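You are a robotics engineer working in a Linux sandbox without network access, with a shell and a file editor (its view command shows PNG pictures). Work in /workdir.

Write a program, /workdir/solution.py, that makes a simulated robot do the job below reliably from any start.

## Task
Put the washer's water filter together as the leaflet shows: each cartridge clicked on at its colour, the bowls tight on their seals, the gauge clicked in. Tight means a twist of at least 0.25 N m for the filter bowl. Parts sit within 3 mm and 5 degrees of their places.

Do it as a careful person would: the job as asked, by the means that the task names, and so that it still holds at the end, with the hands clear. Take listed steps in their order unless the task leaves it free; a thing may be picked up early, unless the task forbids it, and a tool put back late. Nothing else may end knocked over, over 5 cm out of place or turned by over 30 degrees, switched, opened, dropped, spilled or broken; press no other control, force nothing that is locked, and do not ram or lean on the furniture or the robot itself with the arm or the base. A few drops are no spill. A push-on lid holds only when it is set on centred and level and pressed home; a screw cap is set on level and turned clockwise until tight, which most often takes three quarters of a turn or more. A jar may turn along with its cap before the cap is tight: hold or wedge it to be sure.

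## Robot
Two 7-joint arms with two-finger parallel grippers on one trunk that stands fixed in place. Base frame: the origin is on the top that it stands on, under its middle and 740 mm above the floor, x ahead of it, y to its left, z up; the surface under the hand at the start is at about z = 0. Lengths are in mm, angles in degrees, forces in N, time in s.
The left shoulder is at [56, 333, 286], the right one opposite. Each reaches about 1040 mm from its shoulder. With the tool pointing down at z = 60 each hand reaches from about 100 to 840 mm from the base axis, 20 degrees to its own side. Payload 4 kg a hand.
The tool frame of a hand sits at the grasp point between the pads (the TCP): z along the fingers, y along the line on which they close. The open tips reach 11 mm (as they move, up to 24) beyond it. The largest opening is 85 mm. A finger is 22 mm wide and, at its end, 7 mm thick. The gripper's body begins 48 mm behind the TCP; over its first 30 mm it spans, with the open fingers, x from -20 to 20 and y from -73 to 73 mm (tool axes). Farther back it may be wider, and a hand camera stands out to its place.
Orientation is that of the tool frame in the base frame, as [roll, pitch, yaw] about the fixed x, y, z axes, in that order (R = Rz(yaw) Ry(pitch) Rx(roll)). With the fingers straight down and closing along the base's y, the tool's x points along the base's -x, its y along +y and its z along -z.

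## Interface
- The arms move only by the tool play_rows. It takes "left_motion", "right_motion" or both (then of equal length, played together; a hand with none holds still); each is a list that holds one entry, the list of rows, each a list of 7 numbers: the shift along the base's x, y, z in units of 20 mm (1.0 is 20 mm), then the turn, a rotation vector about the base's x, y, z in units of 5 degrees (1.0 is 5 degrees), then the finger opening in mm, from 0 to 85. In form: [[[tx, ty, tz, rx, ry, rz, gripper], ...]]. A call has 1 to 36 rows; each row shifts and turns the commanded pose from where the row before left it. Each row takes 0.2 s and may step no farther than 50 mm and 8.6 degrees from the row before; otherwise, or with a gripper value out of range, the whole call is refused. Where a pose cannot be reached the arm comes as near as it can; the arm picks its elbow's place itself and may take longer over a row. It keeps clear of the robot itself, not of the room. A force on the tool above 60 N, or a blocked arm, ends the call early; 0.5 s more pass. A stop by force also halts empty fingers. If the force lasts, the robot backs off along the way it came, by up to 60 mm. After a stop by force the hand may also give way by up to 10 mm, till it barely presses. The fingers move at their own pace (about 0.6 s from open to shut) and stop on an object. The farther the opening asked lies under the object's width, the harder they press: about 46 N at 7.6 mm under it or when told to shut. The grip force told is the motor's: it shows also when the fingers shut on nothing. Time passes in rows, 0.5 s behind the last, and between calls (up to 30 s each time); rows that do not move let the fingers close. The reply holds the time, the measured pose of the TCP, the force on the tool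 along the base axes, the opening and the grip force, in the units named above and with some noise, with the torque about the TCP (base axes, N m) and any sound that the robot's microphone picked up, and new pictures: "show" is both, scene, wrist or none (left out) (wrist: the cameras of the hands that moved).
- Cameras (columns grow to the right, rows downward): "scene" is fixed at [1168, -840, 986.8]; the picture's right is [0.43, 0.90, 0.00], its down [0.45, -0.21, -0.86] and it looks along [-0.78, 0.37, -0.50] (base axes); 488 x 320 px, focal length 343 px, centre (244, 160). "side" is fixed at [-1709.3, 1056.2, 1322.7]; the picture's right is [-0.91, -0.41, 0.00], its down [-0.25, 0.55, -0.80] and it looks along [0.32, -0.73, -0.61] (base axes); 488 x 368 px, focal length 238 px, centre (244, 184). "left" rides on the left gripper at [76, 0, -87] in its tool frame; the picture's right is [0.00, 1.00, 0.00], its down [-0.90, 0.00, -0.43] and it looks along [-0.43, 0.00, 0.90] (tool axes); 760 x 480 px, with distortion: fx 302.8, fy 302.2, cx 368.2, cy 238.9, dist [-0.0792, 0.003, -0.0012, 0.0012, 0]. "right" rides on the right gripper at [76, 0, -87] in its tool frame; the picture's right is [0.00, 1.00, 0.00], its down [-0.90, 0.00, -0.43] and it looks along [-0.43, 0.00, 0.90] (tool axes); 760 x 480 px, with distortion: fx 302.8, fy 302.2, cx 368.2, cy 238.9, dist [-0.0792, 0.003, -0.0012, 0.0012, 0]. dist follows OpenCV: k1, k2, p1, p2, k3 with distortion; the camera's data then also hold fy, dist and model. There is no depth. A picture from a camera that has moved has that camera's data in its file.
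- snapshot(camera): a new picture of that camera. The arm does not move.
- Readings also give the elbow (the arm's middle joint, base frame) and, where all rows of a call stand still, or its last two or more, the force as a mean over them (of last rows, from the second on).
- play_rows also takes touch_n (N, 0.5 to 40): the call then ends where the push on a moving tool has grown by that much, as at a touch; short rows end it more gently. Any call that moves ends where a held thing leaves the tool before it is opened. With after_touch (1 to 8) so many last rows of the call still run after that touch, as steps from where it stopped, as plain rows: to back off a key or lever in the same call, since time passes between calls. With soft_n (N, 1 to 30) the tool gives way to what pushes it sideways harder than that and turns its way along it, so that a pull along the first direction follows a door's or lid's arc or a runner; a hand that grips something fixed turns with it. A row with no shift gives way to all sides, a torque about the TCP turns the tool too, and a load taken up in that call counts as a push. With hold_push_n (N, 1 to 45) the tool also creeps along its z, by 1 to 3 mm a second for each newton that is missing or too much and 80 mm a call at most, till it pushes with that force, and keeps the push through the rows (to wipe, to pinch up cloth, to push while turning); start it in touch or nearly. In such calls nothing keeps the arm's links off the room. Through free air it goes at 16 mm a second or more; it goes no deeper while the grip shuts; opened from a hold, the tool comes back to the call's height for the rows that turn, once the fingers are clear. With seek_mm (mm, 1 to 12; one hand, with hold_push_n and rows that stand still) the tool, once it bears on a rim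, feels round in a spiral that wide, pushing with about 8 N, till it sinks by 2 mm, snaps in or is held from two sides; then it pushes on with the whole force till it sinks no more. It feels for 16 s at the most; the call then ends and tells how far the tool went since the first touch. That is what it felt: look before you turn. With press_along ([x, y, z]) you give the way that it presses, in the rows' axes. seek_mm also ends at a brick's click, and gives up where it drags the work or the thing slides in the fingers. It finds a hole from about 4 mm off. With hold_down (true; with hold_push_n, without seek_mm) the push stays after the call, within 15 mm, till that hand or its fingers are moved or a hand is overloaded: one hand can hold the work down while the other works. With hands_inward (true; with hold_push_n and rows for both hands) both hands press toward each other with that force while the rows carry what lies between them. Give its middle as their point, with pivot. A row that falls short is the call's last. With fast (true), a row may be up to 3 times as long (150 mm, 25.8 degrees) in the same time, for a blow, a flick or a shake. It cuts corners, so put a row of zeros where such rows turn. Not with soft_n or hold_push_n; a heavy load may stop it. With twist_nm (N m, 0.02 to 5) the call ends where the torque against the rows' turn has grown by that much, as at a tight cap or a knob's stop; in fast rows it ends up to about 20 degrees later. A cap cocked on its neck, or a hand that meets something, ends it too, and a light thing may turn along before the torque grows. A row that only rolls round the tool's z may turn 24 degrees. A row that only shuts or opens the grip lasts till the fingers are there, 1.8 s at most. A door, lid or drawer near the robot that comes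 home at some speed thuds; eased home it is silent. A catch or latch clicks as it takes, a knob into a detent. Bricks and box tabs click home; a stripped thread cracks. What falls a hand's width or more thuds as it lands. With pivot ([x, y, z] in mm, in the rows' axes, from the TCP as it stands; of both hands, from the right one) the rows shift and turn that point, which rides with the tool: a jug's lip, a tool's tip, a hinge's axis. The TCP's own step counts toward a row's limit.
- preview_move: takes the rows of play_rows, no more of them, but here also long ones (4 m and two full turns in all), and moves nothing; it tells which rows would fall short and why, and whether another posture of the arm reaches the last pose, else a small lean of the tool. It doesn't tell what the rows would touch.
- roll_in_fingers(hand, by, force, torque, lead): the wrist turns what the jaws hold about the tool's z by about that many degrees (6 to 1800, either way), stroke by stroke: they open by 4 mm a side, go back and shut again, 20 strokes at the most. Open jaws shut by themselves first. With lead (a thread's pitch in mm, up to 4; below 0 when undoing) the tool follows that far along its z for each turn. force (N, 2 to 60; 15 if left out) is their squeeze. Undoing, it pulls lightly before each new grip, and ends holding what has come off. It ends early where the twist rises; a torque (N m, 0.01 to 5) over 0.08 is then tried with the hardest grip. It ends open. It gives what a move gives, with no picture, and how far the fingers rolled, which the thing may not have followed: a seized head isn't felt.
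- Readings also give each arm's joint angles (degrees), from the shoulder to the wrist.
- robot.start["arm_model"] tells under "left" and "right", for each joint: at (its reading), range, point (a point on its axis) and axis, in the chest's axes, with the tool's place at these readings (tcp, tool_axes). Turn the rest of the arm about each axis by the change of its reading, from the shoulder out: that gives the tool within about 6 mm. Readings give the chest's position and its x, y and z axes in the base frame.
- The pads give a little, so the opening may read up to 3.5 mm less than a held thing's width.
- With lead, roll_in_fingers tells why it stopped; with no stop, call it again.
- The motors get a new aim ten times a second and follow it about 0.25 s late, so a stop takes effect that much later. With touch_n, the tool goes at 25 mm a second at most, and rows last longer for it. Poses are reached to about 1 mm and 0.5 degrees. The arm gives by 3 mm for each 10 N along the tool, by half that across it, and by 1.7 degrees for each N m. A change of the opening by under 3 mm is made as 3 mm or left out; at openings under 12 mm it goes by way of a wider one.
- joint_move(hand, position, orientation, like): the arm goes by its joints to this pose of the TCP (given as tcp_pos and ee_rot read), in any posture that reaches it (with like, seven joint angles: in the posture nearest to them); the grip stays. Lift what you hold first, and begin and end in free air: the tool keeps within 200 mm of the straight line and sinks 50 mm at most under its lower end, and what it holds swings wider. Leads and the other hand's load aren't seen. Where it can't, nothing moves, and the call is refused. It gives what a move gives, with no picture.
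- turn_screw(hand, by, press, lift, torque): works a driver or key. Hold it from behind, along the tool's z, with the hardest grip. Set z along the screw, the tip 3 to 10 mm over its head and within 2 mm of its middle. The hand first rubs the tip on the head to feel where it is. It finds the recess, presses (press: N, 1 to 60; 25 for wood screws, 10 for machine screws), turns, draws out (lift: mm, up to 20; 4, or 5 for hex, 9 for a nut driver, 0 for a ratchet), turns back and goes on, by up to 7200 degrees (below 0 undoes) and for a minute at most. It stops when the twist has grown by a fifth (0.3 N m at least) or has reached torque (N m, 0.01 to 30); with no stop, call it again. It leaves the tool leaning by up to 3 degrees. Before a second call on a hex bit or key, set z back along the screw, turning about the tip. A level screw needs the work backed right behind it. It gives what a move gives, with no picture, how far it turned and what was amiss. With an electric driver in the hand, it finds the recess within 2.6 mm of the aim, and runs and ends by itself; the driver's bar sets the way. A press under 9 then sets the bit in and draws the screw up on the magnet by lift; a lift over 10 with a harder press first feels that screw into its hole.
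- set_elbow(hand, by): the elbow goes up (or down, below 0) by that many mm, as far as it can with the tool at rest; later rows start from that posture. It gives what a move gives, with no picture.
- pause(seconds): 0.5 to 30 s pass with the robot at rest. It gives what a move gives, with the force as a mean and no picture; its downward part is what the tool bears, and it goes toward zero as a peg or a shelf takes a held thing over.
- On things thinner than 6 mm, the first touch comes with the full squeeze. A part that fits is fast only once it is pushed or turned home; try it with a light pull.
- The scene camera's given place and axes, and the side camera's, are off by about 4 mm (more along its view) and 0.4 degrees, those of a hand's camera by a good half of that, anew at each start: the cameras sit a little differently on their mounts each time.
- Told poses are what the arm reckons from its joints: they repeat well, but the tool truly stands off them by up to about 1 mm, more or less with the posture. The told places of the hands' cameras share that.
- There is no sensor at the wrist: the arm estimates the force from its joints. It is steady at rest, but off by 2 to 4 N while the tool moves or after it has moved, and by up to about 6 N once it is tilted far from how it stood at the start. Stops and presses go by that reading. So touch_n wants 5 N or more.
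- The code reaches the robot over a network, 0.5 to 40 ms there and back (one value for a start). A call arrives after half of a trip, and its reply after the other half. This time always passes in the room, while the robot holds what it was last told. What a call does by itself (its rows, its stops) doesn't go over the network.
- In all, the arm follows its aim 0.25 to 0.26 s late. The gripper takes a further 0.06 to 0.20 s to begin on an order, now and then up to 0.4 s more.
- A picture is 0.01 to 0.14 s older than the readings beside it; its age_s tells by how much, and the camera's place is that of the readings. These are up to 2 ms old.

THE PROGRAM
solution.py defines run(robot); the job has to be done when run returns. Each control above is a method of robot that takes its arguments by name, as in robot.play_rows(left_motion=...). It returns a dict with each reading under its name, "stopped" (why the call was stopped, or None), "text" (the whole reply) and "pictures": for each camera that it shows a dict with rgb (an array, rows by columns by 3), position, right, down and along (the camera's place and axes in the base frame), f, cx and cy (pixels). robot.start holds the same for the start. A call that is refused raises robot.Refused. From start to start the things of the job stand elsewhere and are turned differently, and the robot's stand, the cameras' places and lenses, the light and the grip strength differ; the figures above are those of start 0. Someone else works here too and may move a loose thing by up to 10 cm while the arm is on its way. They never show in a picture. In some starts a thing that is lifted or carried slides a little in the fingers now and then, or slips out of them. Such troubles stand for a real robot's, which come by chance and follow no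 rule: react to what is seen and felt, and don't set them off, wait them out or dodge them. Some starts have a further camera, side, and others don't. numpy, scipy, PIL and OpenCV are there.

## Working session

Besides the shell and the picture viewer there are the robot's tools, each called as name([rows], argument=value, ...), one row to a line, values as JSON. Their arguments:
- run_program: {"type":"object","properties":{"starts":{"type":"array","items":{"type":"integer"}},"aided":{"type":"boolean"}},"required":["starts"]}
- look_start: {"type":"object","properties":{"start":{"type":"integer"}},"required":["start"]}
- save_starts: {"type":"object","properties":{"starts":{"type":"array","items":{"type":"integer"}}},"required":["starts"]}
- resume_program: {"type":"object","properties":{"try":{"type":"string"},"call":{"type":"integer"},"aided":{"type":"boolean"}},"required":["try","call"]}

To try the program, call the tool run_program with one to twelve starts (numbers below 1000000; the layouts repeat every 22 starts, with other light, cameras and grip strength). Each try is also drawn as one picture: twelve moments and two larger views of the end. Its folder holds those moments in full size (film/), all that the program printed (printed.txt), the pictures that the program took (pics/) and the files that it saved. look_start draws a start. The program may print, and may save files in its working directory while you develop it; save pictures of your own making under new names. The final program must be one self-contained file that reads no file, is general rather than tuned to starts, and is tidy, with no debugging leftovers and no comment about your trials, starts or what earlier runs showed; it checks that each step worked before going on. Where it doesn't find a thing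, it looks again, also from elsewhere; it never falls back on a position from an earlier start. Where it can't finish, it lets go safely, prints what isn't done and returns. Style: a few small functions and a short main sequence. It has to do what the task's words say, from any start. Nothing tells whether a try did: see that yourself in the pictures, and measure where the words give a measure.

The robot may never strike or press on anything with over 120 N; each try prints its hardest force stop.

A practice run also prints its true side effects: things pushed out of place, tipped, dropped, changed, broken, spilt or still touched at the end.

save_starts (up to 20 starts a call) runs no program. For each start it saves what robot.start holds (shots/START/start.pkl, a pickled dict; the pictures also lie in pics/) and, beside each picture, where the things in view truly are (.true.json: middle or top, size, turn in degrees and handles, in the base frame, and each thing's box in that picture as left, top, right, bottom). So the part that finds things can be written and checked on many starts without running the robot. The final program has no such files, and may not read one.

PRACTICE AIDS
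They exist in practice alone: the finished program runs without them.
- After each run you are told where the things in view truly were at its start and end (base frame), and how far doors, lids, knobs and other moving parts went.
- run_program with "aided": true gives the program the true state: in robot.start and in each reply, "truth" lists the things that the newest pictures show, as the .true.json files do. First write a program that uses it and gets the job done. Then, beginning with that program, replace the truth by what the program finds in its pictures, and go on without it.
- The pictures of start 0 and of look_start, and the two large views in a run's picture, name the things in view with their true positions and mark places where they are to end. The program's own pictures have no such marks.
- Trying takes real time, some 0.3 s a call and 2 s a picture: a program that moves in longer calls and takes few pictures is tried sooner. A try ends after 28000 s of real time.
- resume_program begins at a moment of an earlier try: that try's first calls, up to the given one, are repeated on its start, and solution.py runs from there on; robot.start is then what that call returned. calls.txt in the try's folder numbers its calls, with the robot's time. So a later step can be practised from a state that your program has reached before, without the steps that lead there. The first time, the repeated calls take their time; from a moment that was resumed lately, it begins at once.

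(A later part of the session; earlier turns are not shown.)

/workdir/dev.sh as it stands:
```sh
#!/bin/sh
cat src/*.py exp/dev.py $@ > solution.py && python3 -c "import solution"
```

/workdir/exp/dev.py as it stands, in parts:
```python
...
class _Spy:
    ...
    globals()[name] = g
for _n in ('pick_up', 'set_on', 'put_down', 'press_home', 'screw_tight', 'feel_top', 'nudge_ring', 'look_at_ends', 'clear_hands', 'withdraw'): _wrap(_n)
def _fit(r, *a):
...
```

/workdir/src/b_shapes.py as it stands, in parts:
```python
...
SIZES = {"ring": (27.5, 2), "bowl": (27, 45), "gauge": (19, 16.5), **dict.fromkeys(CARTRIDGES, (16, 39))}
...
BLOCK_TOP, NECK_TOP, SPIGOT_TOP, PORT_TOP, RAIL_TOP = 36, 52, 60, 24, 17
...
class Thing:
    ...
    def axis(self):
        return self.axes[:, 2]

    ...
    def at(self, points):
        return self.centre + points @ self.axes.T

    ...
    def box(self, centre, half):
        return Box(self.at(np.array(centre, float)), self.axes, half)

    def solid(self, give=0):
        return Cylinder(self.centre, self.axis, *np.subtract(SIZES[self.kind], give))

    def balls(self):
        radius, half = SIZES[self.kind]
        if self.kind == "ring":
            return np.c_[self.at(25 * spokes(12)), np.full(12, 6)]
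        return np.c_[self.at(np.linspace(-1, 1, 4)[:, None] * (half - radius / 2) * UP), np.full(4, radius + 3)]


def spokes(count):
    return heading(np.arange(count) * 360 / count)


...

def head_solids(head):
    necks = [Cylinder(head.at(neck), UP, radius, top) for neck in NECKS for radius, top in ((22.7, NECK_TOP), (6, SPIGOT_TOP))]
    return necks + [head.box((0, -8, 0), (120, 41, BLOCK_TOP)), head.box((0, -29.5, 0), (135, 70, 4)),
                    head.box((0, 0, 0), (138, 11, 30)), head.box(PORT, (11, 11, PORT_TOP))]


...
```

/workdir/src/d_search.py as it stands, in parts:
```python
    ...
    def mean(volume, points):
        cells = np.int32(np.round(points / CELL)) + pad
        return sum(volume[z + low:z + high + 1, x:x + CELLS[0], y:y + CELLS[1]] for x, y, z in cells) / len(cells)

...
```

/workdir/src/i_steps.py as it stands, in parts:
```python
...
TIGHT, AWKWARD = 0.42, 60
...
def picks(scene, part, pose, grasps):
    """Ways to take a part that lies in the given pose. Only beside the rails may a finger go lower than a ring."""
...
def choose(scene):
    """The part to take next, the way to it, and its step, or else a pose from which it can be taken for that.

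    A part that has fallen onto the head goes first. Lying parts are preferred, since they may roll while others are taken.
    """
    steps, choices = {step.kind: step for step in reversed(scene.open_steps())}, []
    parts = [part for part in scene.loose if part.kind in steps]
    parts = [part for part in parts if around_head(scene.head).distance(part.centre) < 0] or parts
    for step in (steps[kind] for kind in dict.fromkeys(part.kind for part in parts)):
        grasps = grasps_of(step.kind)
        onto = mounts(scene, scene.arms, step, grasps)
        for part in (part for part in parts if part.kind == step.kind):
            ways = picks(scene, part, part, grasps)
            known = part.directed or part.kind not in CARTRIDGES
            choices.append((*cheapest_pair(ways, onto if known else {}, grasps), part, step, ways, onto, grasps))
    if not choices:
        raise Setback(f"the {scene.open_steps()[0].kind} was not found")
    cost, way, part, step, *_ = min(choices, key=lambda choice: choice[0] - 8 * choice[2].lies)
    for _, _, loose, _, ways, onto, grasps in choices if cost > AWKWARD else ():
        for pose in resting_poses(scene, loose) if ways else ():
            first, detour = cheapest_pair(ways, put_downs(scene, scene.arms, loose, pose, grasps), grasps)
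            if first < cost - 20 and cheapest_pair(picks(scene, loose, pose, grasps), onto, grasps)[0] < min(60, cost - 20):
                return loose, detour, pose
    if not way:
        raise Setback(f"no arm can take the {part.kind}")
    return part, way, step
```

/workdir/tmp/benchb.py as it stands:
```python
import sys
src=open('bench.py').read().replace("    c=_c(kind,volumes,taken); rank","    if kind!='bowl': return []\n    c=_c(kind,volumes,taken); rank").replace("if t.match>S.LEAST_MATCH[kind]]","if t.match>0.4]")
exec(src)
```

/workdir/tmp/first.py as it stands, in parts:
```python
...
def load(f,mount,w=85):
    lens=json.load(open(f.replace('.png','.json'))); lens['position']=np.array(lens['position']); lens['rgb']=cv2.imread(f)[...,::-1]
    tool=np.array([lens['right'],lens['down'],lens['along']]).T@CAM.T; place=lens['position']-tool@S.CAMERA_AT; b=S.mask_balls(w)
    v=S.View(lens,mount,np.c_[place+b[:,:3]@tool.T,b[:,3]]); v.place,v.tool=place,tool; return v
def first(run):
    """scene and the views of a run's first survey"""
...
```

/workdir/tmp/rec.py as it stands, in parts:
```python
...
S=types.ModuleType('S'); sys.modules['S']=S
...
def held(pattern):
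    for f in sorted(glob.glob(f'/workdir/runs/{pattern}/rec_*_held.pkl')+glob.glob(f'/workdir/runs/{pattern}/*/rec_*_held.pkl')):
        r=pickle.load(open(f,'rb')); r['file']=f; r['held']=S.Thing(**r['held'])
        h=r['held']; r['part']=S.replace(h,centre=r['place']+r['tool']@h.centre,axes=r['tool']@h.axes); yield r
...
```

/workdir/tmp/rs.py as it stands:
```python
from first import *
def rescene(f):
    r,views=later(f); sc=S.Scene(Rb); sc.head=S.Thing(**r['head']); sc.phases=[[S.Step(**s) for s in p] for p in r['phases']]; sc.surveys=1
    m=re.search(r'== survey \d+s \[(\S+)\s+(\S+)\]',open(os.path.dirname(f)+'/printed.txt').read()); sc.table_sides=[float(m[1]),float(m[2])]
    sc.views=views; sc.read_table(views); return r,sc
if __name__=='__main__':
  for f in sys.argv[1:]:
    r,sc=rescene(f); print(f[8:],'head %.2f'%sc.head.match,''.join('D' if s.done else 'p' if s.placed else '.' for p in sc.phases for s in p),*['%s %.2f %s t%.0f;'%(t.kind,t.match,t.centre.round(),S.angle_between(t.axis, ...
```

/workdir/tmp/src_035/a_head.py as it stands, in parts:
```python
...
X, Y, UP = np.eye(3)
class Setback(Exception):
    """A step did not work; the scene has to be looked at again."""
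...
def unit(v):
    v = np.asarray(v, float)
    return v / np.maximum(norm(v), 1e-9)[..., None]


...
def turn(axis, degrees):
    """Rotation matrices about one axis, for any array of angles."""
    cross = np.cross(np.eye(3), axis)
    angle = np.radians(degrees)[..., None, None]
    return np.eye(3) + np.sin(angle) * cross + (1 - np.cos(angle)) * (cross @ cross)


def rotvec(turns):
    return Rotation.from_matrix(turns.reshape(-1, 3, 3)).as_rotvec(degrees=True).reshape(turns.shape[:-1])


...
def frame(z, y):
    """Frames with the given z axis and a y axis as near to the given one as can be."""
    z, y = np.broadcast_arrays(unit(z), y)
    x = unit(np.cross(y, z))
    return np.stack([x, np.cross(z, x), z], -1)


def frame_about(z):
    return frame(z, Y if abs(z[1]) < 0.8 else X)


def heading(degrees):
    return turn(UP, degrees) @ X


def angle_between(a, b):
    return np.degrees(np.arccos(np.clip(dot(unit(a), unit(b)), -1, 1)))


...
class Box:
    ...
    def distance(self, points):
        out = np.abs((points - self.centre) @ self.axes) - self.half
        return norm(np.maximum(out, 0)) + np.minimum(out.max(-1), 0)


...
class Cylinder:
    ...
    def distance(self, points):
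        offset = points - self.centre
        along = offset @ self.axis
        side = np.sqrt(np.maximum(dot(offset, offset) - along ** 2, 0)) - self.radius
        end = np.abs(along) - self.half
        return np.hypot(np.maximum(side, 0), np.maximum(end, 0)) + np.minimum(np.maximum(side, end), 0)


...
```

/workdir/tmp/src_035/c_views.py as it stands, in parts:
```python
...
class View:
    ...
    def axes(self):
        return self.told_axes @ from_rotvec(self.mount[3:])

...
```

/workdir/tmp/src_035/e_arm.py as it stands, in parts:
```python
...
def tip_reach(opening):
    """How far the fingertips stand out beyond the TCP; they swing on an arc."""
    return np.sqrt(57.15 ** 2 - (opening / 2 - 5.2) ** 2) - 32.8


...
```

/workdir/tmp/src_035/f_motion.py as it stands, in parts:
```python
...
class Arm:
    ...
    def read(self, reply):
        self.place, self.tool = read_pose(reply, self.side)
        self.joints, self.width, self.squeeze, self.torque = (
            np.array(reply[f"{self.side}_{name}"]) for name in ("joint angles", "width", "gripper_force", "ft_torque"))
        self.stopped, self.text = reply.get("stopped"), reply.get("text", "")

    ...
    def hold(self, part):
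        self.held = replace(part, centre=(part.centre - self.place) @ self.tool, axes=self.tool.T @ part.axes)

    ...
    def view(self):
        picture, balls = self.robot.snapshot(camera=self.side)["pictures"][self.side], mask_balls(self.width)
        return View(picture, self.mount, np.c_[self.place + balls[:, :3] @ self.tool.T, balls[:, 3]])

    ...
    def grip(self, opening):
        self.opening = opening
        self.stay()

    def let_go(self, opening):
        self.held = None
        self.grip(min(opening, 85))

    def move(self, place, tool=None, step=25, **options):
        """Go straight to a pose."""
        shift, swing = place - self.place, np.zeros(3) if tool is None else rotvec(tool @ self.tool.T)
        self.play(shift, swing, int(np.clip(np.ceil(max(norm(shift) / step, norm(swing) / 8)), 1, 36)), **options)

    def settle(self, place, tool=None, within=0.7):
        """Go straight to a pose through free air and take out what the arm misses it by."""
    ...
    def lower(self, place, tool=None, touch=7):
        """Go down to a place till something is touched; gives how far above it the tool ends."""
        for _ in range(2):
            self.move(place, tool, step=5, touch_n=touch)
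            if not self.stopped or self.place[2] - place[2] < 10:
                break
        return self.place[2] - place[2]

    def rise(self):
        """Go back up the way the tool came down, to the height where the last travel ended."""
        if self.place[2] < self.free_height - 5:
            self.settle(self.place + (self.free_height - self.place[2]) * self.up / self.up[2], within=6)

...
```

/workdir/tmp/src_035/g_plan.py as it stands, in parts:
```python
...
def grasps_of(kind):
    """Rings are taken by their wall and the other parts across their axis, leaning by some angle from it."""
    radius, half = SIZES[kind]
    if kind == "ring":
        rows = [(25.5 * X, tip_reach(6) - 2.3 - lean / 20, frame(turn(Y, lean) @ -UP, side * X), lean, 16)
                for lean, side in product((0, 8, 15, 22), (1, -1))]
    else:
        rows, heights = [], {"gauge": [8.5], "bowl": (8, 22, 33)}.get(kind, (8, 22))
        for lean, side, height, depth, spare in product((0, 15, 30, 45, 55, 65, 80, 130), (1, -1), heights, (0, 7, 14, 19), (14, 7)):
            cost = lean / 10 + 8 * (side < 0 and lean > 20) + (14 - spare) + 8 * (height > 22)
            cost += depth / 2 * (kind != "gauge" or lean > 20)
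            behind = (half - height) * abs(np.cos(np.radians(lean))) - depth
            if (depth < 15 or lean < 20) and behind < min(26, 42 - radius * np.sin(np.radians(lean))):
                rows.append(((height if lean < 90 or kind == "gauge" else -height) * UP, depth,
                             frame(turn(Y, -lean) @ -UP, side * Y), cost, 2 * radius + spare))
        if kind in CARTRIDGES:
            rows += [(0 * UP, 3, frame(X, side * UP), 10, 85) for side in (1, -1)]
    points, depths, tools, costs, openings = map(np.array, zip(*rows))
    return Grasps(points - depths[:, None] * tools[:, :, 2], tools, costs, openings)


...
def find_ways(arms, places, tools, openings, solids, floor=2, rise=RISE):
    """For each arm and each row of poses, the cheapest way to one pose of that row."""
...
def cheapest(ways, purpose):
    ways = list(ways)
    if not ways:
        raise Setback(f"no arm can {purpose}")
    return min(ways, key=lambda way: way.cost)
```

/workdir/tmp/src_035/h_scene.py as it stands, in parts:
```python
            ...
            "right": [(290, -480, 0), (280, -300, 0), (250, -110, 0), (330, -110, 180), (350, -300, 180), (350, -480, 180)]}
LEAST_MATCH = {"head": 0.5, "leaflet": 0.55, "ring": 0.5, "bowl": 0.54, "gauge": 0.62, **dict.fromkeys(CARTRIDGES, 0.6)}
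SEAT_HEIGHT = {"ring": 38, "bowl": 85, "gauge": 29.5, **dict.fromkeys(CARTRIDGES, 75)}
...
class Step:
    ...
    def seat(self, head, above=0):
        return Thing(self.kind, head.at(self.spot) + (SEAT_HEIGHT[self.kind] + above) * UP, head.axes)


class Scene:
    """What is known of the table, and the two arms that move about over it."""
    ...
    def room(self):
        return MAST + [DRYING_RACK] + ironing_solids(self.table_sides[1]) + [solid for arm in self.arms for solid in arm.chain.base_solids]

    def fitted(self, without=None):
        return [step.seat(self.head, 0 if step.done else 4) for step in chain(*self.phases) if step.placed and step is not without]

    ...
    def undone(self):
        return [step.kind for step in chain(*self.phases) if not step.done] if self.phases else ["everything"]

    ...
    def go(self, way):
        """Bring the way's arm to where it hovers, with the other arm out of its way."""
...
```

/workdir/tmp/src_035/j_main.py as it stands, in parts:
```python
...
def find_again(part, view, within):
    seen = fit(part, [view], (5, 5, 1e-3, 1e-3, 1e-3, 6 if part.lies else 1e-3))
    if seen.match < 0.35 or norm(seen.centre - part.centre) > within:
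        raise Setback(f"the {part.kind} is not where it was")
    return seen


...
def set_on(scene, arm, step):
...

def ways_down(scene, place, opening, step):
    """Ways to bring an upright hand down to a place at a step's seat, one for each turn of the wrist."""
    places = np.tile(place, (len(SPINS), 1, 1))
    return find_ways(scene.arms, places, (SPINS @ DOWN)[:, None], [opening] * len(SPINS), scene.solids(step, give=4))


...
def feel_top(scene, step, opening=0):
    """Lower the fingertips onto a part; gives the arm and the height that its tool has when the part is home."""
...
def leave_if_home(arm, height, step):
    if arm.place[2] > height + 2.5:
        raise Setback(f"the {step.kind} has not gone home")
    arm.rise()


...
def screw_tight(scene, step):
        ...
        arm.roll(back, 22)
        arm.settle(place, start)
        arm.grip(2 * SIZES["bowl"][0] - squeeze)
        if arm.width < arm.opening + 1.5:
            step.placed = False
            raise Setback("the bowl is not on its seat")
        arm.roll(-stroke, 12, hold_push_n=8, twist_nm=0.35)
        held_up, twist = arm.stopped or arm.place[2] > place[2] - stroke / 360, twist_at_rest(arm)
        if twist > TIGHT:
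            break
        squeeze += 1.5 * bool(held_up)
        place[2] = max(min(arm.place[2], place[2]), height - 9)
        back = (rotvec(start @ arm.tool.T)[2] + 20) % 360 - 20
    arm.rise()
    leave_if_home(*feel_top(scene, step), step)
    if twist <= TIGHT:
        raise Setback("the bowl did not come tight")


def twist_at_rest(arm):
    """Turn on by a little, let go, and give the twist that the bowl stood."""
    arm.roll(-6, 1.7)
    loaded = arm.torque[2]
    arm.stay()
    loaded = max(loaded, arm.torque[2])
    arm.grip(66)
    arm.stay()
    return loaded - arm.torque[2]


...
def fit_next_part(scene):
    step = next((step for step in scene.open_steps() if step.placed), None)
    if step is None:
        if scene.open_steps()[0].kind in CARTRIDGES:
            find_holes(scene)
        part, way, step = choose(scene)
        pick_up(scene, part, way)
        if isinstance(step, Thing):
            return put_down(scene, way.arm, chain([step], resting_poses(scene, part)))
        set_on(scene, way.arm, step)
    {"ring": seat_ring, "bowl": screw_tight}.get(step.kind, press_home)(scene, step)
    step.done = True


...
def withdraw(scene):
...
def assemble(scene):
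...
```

```bash
cd /workdir/tmp && R=../runs; (OMP_NUM_THREADS=1 timeout 570 python3 benchb.py $R/023_start2 $R/023_start30 $R/023_start5 $R/023_start7 $R/024_start23 $R/024_start28 $R/024_start31 $R/024_start32 $R/024_start47 $R/027_start11 $R/027_start12 > b1.txt 2>&1 &); OMP_NUM_THREADS=1 timeout 570 python3 benchb.py $R/034_start72/rec_1458_survey.pkl $R/034_start72/rec_1524_survey.pkl $R/027_start13 $R/027_start14 $R/027_start15 $R/028_start44 $R/028_start48 $R/029_start55 $R/034_start70 $R/034_start76 $R/034_start79 > b2.txt 2>&1; sleep 5; cat b1.txt b2.txt
```

```text
023_2 27s bow 0.82#0/2 0.77#2/2 0.73#0/2 f0.59(451,-317,34 n9)
023_30 27s bow 0.82#0/2 0.77#0/2 0.77#0/2 f0.45
023_5 26s bow 0.80#0/2 0.80#1/2 0.85#8/1 f0.51(422,-320,34 n9)
023_7 25s bow 0.87#1/2 0.77#0/2 0.68#2/2 f0.50(207,-361,34 n9)
024_23 25s bow 0.85#0/2 0.76#0/2 0.66#2/2 f0.58(117,-483,22 n8)
024_28 24s bow 0.81#1/2 0.77#0/2 0.76#3/2 f0.50(276,-427,35 n8)
024_31 26s bow 0.81#0/2 0.84#2/2 0.80#0/2 f0.58(153,-547,22 n7)
024_32 25s bow 0.84#0/2 0.78#0/2 0.79#0/2 f0.50(459,-206,26 n11)
024_47 26s bow 0.77#0/2 0.72#0/1 0.73#1/2 f0.53(414,-377,34 n8)
027_11 25s bow 0.85#0/2 0.82#0/2 0.82#1/2 f0.52(319,-436,35 n8)
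027_12 25s bow 0.81#0/2 0.81#0/2 0.71#2/2 f0.53(289,-343,34 n8)
034_72/1458 27s bow 0.80#0/2 0.79#0/2 f0.52(474,-253,25 n9)
034_72/1524 25s bow 0.77#0/2 0.76#0/2 f0.42
027_13 26s bow 0.79#1/2 0.74#0/2 0.76#3/2 f0.49
027_14 25s bow 0.82#0/2 0.75#0/2 0.73#1/2 f0.45
027_15 26s bow 0.82#0/2 0.78#1/2 0.76#0/2 f0.46
028_44 26s bow 0.84#0/2 0.80#1/2 0.76#0/2 f0.47
028_48 26s bow 0.82#0/2 0.80#1/2 0.66#2/2 f0.50(432,-189,34 n10)
029_55 25s bow 0.80#0/2 0.77#1/2 0.75#1/2 f0.47
034_70 26s bow 0.81#0/2 0.75#1/2 0.64#5/2 f0.51(433,-189,34 n10)
034_76 26s bow 0.82#0/2 0.78#0/2 0.73#0/2 f0.48
034_79 25s bow 0.83#0/2 0.79#0/2 0.80#2/2 f0.50(263,-460,32 n7)
```

```bash
cd /workdir && python3 - <<'EOF'
p='src/j_main.py'
s=open(p).read()
s=s.replace('''        if twist > TIGHT:
            break
        squeeze += 1.5 * bool(held_up)
        place[2] = max(min(arm.place[2], place[2]), height - 9)
        back = (rotvec(start @ arm.tool.T)[2] + 20) % 360 - 20
    arm.rise()
    leave_if_home(*feel_top(scene, step), step)
    if twist <= TIGHT:
        raise Setback("the bowl did not come tight")
''','''        if twist > TIGHT:
            arm.rise()
            return leave_if_home(*feel_top(scene, step), step)
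        squeeze += 1.5 * bool(held_up)
        place[2] = max(min(arm.place[2], place[2]), height - 9)
        back = (rotvec(start @ arm.tool.T)[2] + 20) % 360 - 20
    set_on_anew(scene, arm, step)
    raise Setback("the bowl did not come tight")


def set_on_anew(scene, arm, step):
    """Pull lightly at a bowl. If it has missed its thread and comes off, set it on again."""
    arm.grip(0)
    arm.hold(step.seat(scene.head))
    arm.move(arm.place + 15 * UP, step=1.5, touch_n=8)
    step.placed = bool(arm.stopped)
    if step.placed:
        return arm.let_go(66)
    arm.rise()
    set_on(scene, arm, step)
''')
open(p,'w').write(s)
p='src/h_scene.py'
s=open(p).read()
s=s.replace('"bowl": 0.54,','"bowl": 0.56,')
open(p,'w').write(s)
p='src/g_plan.py'
s=open(p).read()
s=s.replace('''        rows = [(25.5 * X, tip_reach(6) - 2.3 - lean / 20, frame(turn(Y, lean) @ -UP, side * X), lean, 16)
                for lean, side in product((0, 8, 15, 22), (1, -1))]''','''        rows = [(25.5 * X, tip_reach(6) - 2.3 - max(lean, 0) / 20, frame(turn(Y, lean) @ -UP, side * X), abs(lean), 16)
                for lean, side in product((0, 8, 15, 22, -10, -20, -30, -40, -50, -60), (1, -1))]''')
open(p,'w').write(s)
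EOF
cd tmp; cat x2.py | head -40; ls ../runs/034_start79/*survey* | tail -9 | tr '\n' ' '; grep -n "Setback\|DROP" ../runs/034_start79/printed.txt | cut -c1-100 | tail -14
```

```text
from rs import *
r,sc=rescene(sys.argv[1]); sc.loose=[]
for kind in ('carbon','bowl'):
    g=S.grasps_of(kind); rad=S.SIZES[kind][0]
    for x in (-40,20,80,130):
        row=[]
        for y in (-440,-230,-160,-100,0,100,160,230,440):
            s=''
            for yaw in (0,90):
                p=S.Thing(kind,np.array([x,y,rad*1.]),S.frame(S.heading(yaw),S.UP))
                if S.clearance(p.balls()[:,:3]+[0,0,30],p.balls()[:,3]-6,sc.solids())<0: s+=' --'; continue
                w=S.picks(sc,p,p,g); s+='%3.0f'%min(min([v.cost+g.costs[k[1]] for k,v in w.items()],default=99),99)
            row.append(s)
        print(kind,'%4d'%x,'|'.join(row),flush=True)
../runs/034_start79/rec_0103_survey.pkl ../runs/034_start79/rec_0143_survey.pkl ../runs/034_start79/rec_0187_survey.pkl ../runs/034_start79/rec_0227_survey.pkl ../runs/034_start79/rec_0271_survey.pkl ../runs/034_start79/rec_0312_survey.pkl ../runs/034_start79/rec_0339_survey.pkl 79:DROP ring wide from [-140.   -18.9  176.2]
80:Setback: the ring slipped out of the fingers
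141:Setback: no arm can take the ring
197:Setback: no arm can take the ring
257:Setback: no arm can take the ring
313:Setback: no arm can take the ring
373:Setback: no arm can take the ring
430:Setback: no arm can take the ring
473:Setback: no arm can take the ring
```

```bash
cd /workdir/tmp && cat > y8.py <<'EOF'
from rs import *
r,sc=rescene(sys.argv[1])
print([(t.kind,t.centre.round(),t.axis.round(2)) for t in sc.loose if t.kind=='ring'], sc.head.centre, sc.head.axes[:,0].round(2))
pickle.dump((vars(sc.head),[vars(t) for t in sc.loose]),open('y8.pkl','wb'))
try:
    part,way,step=S.choose(sc); print(part.centre,way.cost,way.arm.side,S.angle_between(way.tool[:,2],-S.UP),type(step))
except S.Setback as e: print(e)
g=S.grasps_of('ring'); sc.loose=[t for t in sc.loose if t.kind!='ring']
H=sc.head
def tryit(p):
    w=S.picks(sc,p,p,g); c=min([(v.cost+g.costs[k[1]],g.costs[k[1]]) for k,v in w.items()],default=(999,0)); return '%3.0f/%2.0f'%c
# leaning on the block: low side on the table, high side against a wall
for name,wall,out in (('front',[60,-49,0],[0,-1,0]),('back',[40,33,0],[0,1,0]),('end',[120,-30,0],[1,0,0]),('end2',[-120,-30,0],[-1,0,0]),('stub',[138,0,0],[1,0,0])):
    row=[]
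    for tilt in (15,25,35,45,60,75):
        o=H.axes@np.array(out,float); t=np.radians(tilt); reach=25.5*np.cos(t)+2
        if 2+51*np.sin(t)>36: reach=(25.5*np.sin(t)-34+2*np.cos(t))/-np.tan(t)+2*np.sin(t) if tilt>40 else reach; reach=max(reach,25.5*np.cos(t)-4)
        p=S.Thing('ring',H.at(np.array(wall,float))+reach*o+(2+25.5*np.sin(t)+4*(name=='front'))*S.UP,S.frame_about(np.cos(t)*S.UP+np.sin(t)*o))
        row.append(tryit(p))
    print(name,' '.join(row),flush=True)
# on the block: flat between necks, leaning on a neck
for name,c,ax in (('between',[42,0,54],[0,0,1]),('front lean',[0,-30,46],[0,-.32,.95]),('side lean',[40,0,46],[.32,0,.95]),('on spigot',[20,0,57],[.2,0,1]),('flat front',[42,-28,38],[0,0,1]),('back lean',[0,25,44],[0,.45,.9]),('port',[-42,-75,16],[0,-.5,.85])):
    print(name,tryit(S.Thing('ring',H.at(np.array(c,float)),S.frame_about(H.axes@S.unit(ax)))),end='; ')
EOF
timeout 400 python3 y8.py ../runs/034_start79/rec_0143_survey.pkl
```

```text
[('ring', array([241., 242.,  20.]), array([0., 0., 1.])), ('ring', array([234., 314.,  20.]), array([0., 0., 1.])), ('ring', array([122.,  79.,  20.]), array([-0.6,  0.4,  0.8]))] [245.6   7.2   0. ] [ 0.8 -0.6  0. ]
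[121.5  79.1  19.6] 49.776548615211624 right 37.348453777716976 <class 'S.Step'>
front  25/ 0  21/ 0  37/ 8  43/15  65/22 999/ 0
back   5/ 0   7/ 0   9/ 0  12/ 0  31/ 0  48/15
end  20/ 0  14/ 0  14/ 0  33/ 8  54/22  99/22
end2  26/ 0  33/ 0  43/ 0  85/ 8  98/22 999/ 0
stub   7/ 0  10/ 0  16/ 0  36/ 8  49/22 999/ 0
between  13/ 0; front lean  42/ 0; side lean  34/ 0; on spigot  28/ 0; flat front 999/ 0; back lean  55/ 0; port 999/ 0; 
```

```bash
cd /workdir && python3 - <<'EOF'
p='src/b_shapes.py'
s=open(p).read()
s=s.replace('''def head_solids(head):
    necks''','''def head_solids(head):
    """The flat tops are left a little low, so that fingertips may come down on them."""
    necks''')
s=s.replace("head.box((0, -8, 0), (120, 41, BLOCK_TOP)), head.box((0, -29.5, 0), (135, 70, 4)),","head.box((0, -8, 0), (120, 41, BLOCK_TOP - 2)), head.box((0, -29.5, 0), (135, 70, 2)),")
open(p,'w').write(s)
EOF
cd tmp; timeout 400 python3 y8.py ../runs/034_start79/rec_0143_survey.pkl | tail -7
```

```text
[121.5  79.1  19.6] 49.0439907137824 right 37.348453777716976 <class 'S.Step'>
front  20/ 0  18/ 0  34/ 8  42/15  62/22 999/ 0
back   5/ 0   7/ 0   8/ 0  12/ 0  30/ 0  41/ 8
end  17/ 0  13/ 0  13/ 0  33/ 8  51/22  95/22
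end2  25/ 0  32/ 0  42/ 0  79/22  93/22 999/ 0
stub   7/ 0  10/ 0  16/ 0  35/ 8  48/22 999/ 0
between  13/ 0; front lean  34/ 0; side lean  30/ 0; on spigot  27/ 0; flat front  33/ 0; back lean  47/ 0; port 999/ 0; 
```

```bash
cd /workdir/tmp && cat > y9.py <<'EOF'
from first import *
h,loose=pickle.load(open('y8.pkl','rb')); sc=S.Scene(Rb); sc.head=S.Thing(**h); sc.loose=[S.Thing(**t) for t in loose]; sc.standing=[]
p=[t for t in sc.loose if t.kind=='ring'][-1]; g=S.grasps_of('ring')
print(sorted((round(v.cost),k,g.costs[k[1]]) for k,v in S.picks(sc,p,p,g).items()))
EOF
timeout 100 python3 y9.py
```

```text
[(49, ('right', np.int64(8)), np.int64(10)), (49, ('right', np.int64(15)), np.int64(40)), (51, ('right', np.int64(9)), np.int64(10)), (57, ('right', np.int64(11)), np.int64(20)), (57, ('right', np.int64(14)), np.int64(40))]
```

```bash
cd /workdir && sed -i 's/(0, 8, 15, 22, -10, -20, -30, -40, -50, -60)/(0, 8, 15, 22, -10, -20, -30, -40, -50)/' src/g_plan.py && cd tmp && cat > y10.py <<'EOF'
from rs import *
r,sc=rescene(sys.argv[1]); sc.loose=[]; H=sc.head; rng=np.random.default_rng(1)
print(H.centre,H.axes[:,0],[b.centre for b in sc.leaflet])
for kind,phase in (('carbon',1),('bowl',2),('gauge',3)):
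    for i,ph in enumerate(sc.phases):
        for s in ph: s.placed=s.done=i<phase
    for s in sc.phases[phase][:1] if phase<3 else (): s.placed=s.done=True
    g=S.grasps_of(kind); rad,half=S.SIZES[kind]; out=[]
    solids=S.head_solids(H)[:7]+S.head_solids(H)[8:]+[p.solid() for p in sc.fitted()]
    for name,sol,centre in (('head',solids,H.centre),('leaf',sc.leaflet,sc.leaflet[0].centre*[1,1,0]),('base',sc.room(),np.zeros(3)),('col',sc.room(),np.array([56.,333,0]))):
        res=[]
        for k in range(24 if name=='head' else 8):
            a=rng.uniform(0,360) if name=='head' else rng.uniform(120,240) if name=='leaf' else rng.uniform(-90,90)
            d=S.heading(a); par=rng.random()<.6
            for dist in np.arange(260,0,-1.):
                c=centre+dist*d+rad*S.UP
                near=min(sol,key=lambda s:s.distance(c)); n=np.array([near.distance(c+e)-near.distance(c) for e in (S.X,S.Y)]+[0])
                ax=S.unit(np.cross(n,S.UP)) if par else S.heading(a*7)
                p=S.Thing(kind,c,S.frame(ax,S.UP)); pts=p.at(np.linspace(-half+rad*.6,half-rad*.6,5)[:,None]*S.UP) if kind!='gauge' else c[None]
                if min(s.distance(pts).min() for s in sol)<rad+1: break
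            w=S.picks(sc,p,p,g); c=min([v.cost+g.costs[k[1]] for k,v in w.items()],default=999); res.append(c)
            if c==999 and name=='head': out.append((((p.centre-H.centre)@H.axes)[:2].round().tolist(),par))
        res=np.array(res); print(kind,name,'none %d/%d'%((res==999).sum(),len(res)),'median %.0f'%np.median(res),out if name=='head' else '',flush=True)
EOF
timeout 560 python3 y10.py ../runs/034_start79/rec_0143_survey.pkl
```

```text
[245.6   7.2   0. ] [ 0.8 -0.6  0. ] [array([534.6, -71.4, 119.9]), array([584.3, -72.1,  70. ])]
carbon head none 7/24 median 42 [([-114.0, -93.0], False), ([-71.0, -93.0], True), ([-117.0, -66.0], False), ([-80.0, -94.0], True), ([-100.0, -85.0], True), ([-145.0, -53.0], True), ([-115.0, -92.0], False)]
carbon leaf none 0/8 median 29 
carbon base none 3/8 median 43 
carbon col none 2/8 median 35 
bowl head none 1/24 median 37 [([-85.0, -103.0], True)]
bowl leaf none 1/8 median 25 
bowl base none 6/8 median 999 
bowl col none 5/8 median 999 
gauge head none 22/24 median 999 [([-139.0, 36.0], False), ([54.0, 52.0], True), ([-145.0, 29.0], True), ([9.0, 52.0], True), ([-66.0, -102.0], True), ([81.0, -68.0], False), ([140.0, -38.0], False), ([-35.0, -105.0], True), ([73.0, -69.0], True), ([28.0, 53.0], False), ([-73.0, -85.0], False), ([-73.0, -74.0], False), ([49.0, 53.0], True), ([9.0, -68.0], True), ([-0.0, 53.0], True), ([3.0, 53.0], False), ([-51.0, 52.0], True), ([42.0, 52.0], True), ([-13.0, 52.0], True), ([-140.0, -43.0], False), ([136.0, 45.0], False), ([139.0, 31.0], True)]
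gauge leaf none 8/8 median 999 
gauge base none 8/8 median 999 
gauge col none 7/8 median 999 
```

```bash
cd /workdir && python3 - <<'EOF'
p='src/i_steps.py'
s=open(p).read()
s=s.replace('''    if not way:
        raise Setback(f"no arm can take the {part.kind}")
    return part, way, step''','''    return part, way, step''')
s=s.replace('''    A part that has fallen onto the head goes first. Lying''','''    The way is None where there is none.
    A part that has fallen onto the head goes first. Lying''')
open(p,'w').write(s)
p='src/j_main.py'
s=open(p).read()
s=s.replace('''def ways_down(scene''','''def draw_out(scene, part):
    """Draw a part a little way into the open, with the shut fingertips on its top or in its hole."""
    solids, sides = scene.solids(part), spokes(16)
    cramped = sum(np.exp(-solid.distance(part.balls()[:, :3] + 20 * sides[:, None]) / 15).mean(1) for solid in solids)
    side = sides[np.argmin(cramped * scene.rng.uniform(0.9, 1.1, len(sides)))]
    top = part.centre + (2 if part.kind == "ring" else part.centre[2] - part.lowest) * UP - 7 * side
    tools = np.array([[frame(-UP - lean * side, sign * np.cross(UP, side)) for lean, sign in product((0, 0.5, 1.1), (1, -1))]])
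    way = cheapest(find_ways(scene.arms, top - tip_reach(0) * tools[..., 2], tools, [0], solids, -5).values(), f"take the {part.kind}")
    arm = scene.go(way)
    place = way.place + find_again(part, arm.view(), 10).centre - part.centre
    arm.settle(place + 30 * arm.up, way.tool, within=1)
    arm.lower(place - 15 * UP)
    arm.move(arm.place + (45 if part.kind == "ring" else 32) * side, step=3, hold_push_n=7, press_along=[0, 0, -1])
    arm.rise()


def ways_down(scene''',1)
s=s.replace('''        part, way, step = choose(scene)
''','''        part, way, step = choose(scene)
        if not way:
            draw_out(scene, part)
            raise Setback(f"the {part.kind} could not be taken where it lay")
''')
open(p,'w').write(s)
EOF
cd tmp && cat > y11.py <<'EOF'
from rs import *
r,sc=rescene(sys.argv[1]); sc.loose=[]; H=sc.head
for i,ph in enumerate(sc.phases):
    for s in ph: s.placed=s.done=i<3
g=S.grasps_of('gauge'); print(len(g.costs))
for tilt in (0,48,90,180):
    for where in ([60,150,0],[60,75,0],[60,65,0],[60,55,0],[30,-70,4],[-15,-75,4]):
        row=[]
        for yaw in range(0,360,60):
            ax=H.axes@(np.cos(np.radians(tilt))*S.UP+np.sin(np.radians(tilt))*S.heading(yaw))
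            p=S.Thing('gauge',H.at(np.array(where,float)),S.frame_about(ax)); p.centre=p.centre+(where[2]-p.lowest)*S.UP
            w=S.picks(sc,p,p,g); row.append('%3.0f'%min([v.cost+g.costs[k[1]] for k,v in w.items()],default=999))
        print(tilt,where,*row,flush=True)
EOF
timeout 560 python3 y11.py ../runs/034_start79/rec_0143_survey.pkl
```

```text
104
0 [60, 150, 0]   2   2   2   2   2   2
0 [60, 75, 0]   6   6   6   6   6   6
0 [60, 65, 0]   9   9   9   9   9   9
0 [60, 55, 0]  26  26  26  26  26  26
0 [30, -70, 4]  17  17  17  17  17  17
0 [-15, -75, 4]  41  41  41  41  41  41
48 [60, 150, 0]  11  11  10   8  12  11
48 [60, 75, 0]  28   9   9  31  22  21
48 [60, 65, 0]  75  12  11  83  42  37
48 [60, 55, 0] 999  32  19 999 999 999
48 [30, -70, 4] 999 999 999 999  27  27
48 [-15, -75, 4] 999  95 999 999  44  34
90 [60, 150, 0]  15  15  17  16  16  16
90 [60, 75, 0] 999  20  21  42  53  38
90 [60, 65, 0] 999  26  27 999 111  83
90 [60, 55, 0] 999  55  47 999 999 999
90 [30, -70, 4] 999 999 999 999  53  53
90 [-15, -75, 4] 999 999 999 999 999  71
180 [60, 150, 0] 999 999 999 999 999 999
180 [60, 75, 0] 999 999 999 999 999 999
180 [60, 65, 0] 999 999 999 999 999 999
180 [60, 55, 0] 999 999 999 999 999 999
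180 [30, -70, 4] 999 999 999 999 999 999
180 [-15, -75, 4] 999 999 999 999 999 999
```

```bash
cd /workdir && python3 - <<'EOF'
p='src/g_plan.py'
s=open(p).read()
s=s.replace('''rows.append(((height if lean < 90 or kind == "gauge" else -height) * UP, depth,''','''rows.append(((height if lean < 90 else 1 if kind == "gauge" else -height) * UP, depth,''')
open(p,'w').write(s)
EOF
cd tmp && cat > y12.py <<'EOF'
from rs import *
import time
r,sc=rescene(sys.argv[1]); H=sc.head
def ch():
    t0=time.time(); part,way,step=S.choose(sc)
    print(part.kind,part.centre,'tilt %.0f'%S.angle_between(part.axis,S.UP),way and '%s %.0f tool %.0f'%(way.arm.side,way.cost,S.angle_between(way.tool[:,2],-S.UP)),'step' if isinstance(step,S.Step) else (step.centre,step.axis),'%.0fs'%(time.time()-t0),flush=True)
sc.loose=[p for p in sc.loose if p.kind=='bowl' and p.axis[2]<-.9]; ch()
for i,ph in enumerate(sc.phases):
    for s in ph: s.placed=s.done=i<3
for where in ([60,150,0],[60,75,0],[60,65,0],[60,55,0],[30,-70,4],[-15,-75,4],[30,-140,0],[-100,-140,-1]):
    p=S.Thing('gauge',H.at(np.array(where,float)),np.diag([1.,-1,-1])); p.centre=p.centre+(where[2]-p.lowest)*S.UP; sc.loose=[p]; ch()
EOF
timeout 560 python3 y12.py ../runs/034_start72/rec_1458_survey.pkl
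```

```text
bowl [310.8 -98.8  43.7] tilt 180 left 9 tool 50 (array([ 380., -152.,   27.]), array([1., 0., 0.])) 5s
gauge [19.8 -3.6 16. ] tilt 180 None step 0s
gauge [ 94.4 -11.4  16. ] tilt 180 None step 0s
gauge [104.3 -12.4  16. ] tilt 180 None step 0s
gauge [114.3 -13.5  16. ] tilt 180 None step 0s
gauge [235.5 -56.2  20. ] tilt 180 right 29 tool 50 (array([ 348., -184.,   19.]), array([0., 1., 0.])) 1s
gauge [ 235.8 -101.5   20. ] tilt 180 None step 0s
gauge [305.1 -63.5  16. ] tilt 180 right 9 tool 50 (array([380.,   8.,  19.]), array([0., 1., 0.])) 2s
gauge [ 291.7 -192.8   15. ] tilt 180 left 11 tool 50 (array([ 380., -152.,   19.]), array([1., 0., 0.])) 1s
```

```bash
cd /workdir
sed -i "s/'nudge_ring', 'look_at_ends'/'nudge_ring', 'draw_out', 'set_on_anew', 'look_at_ends'/" exp/dev.py
cat > exp/force.py <<'EOF'
DROPS = {'ring': 0, 'cartridge': 0, 'bowl': 0, 'gauge': 4}
_F = set()
_choose2, _lined = choose, lined_up
def choose(scene):
    part, way, step = _choose2(scene)
    if part.kind in ('carbon', 'bowl') and part.kind not in _F:
        _F.add(part.kind); return part, None, step
    return part, way, step
def lined_up(scene, arm, step):
    if step.kind == 'bowl' and 'tilt' not in _F:
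        _F.add('tilt'); arm.held = replace(arm.held, centre=arm.held.foot + 45 * (turn(Y, 11) @ arm.held.axis), axes=turn(Y, 11) @ arm.held.axes)
        _F.add(id(arm.held)); _F.add('blind')
    return _lined(scene, arm, step)
_mh2 = measure_held
def measure_held(arm, view):
    if id(arm.held) not in _F: _mh2(arm, view)
def run(robot):
    scene, setbacks = Scene(_Spy(robot)), []
    while setbacks.count(scene.undone()) < 14:
        try:
            assemble(scene)
            break
        except Exception as setback:
            print("Setback:", setback)
            setbacks.append(scene.undone())
            if scene.last_way: scene.last_way.arm.misses.append(scene.last_way)
    withdraw(scene)
    print("Not done: " + ", ".join(scene.undone()) if scene.undone() else "The filter is assembled.")
EOF
./dev.sh exp/drop.py exp/force.py
```

```text
(no output)
```

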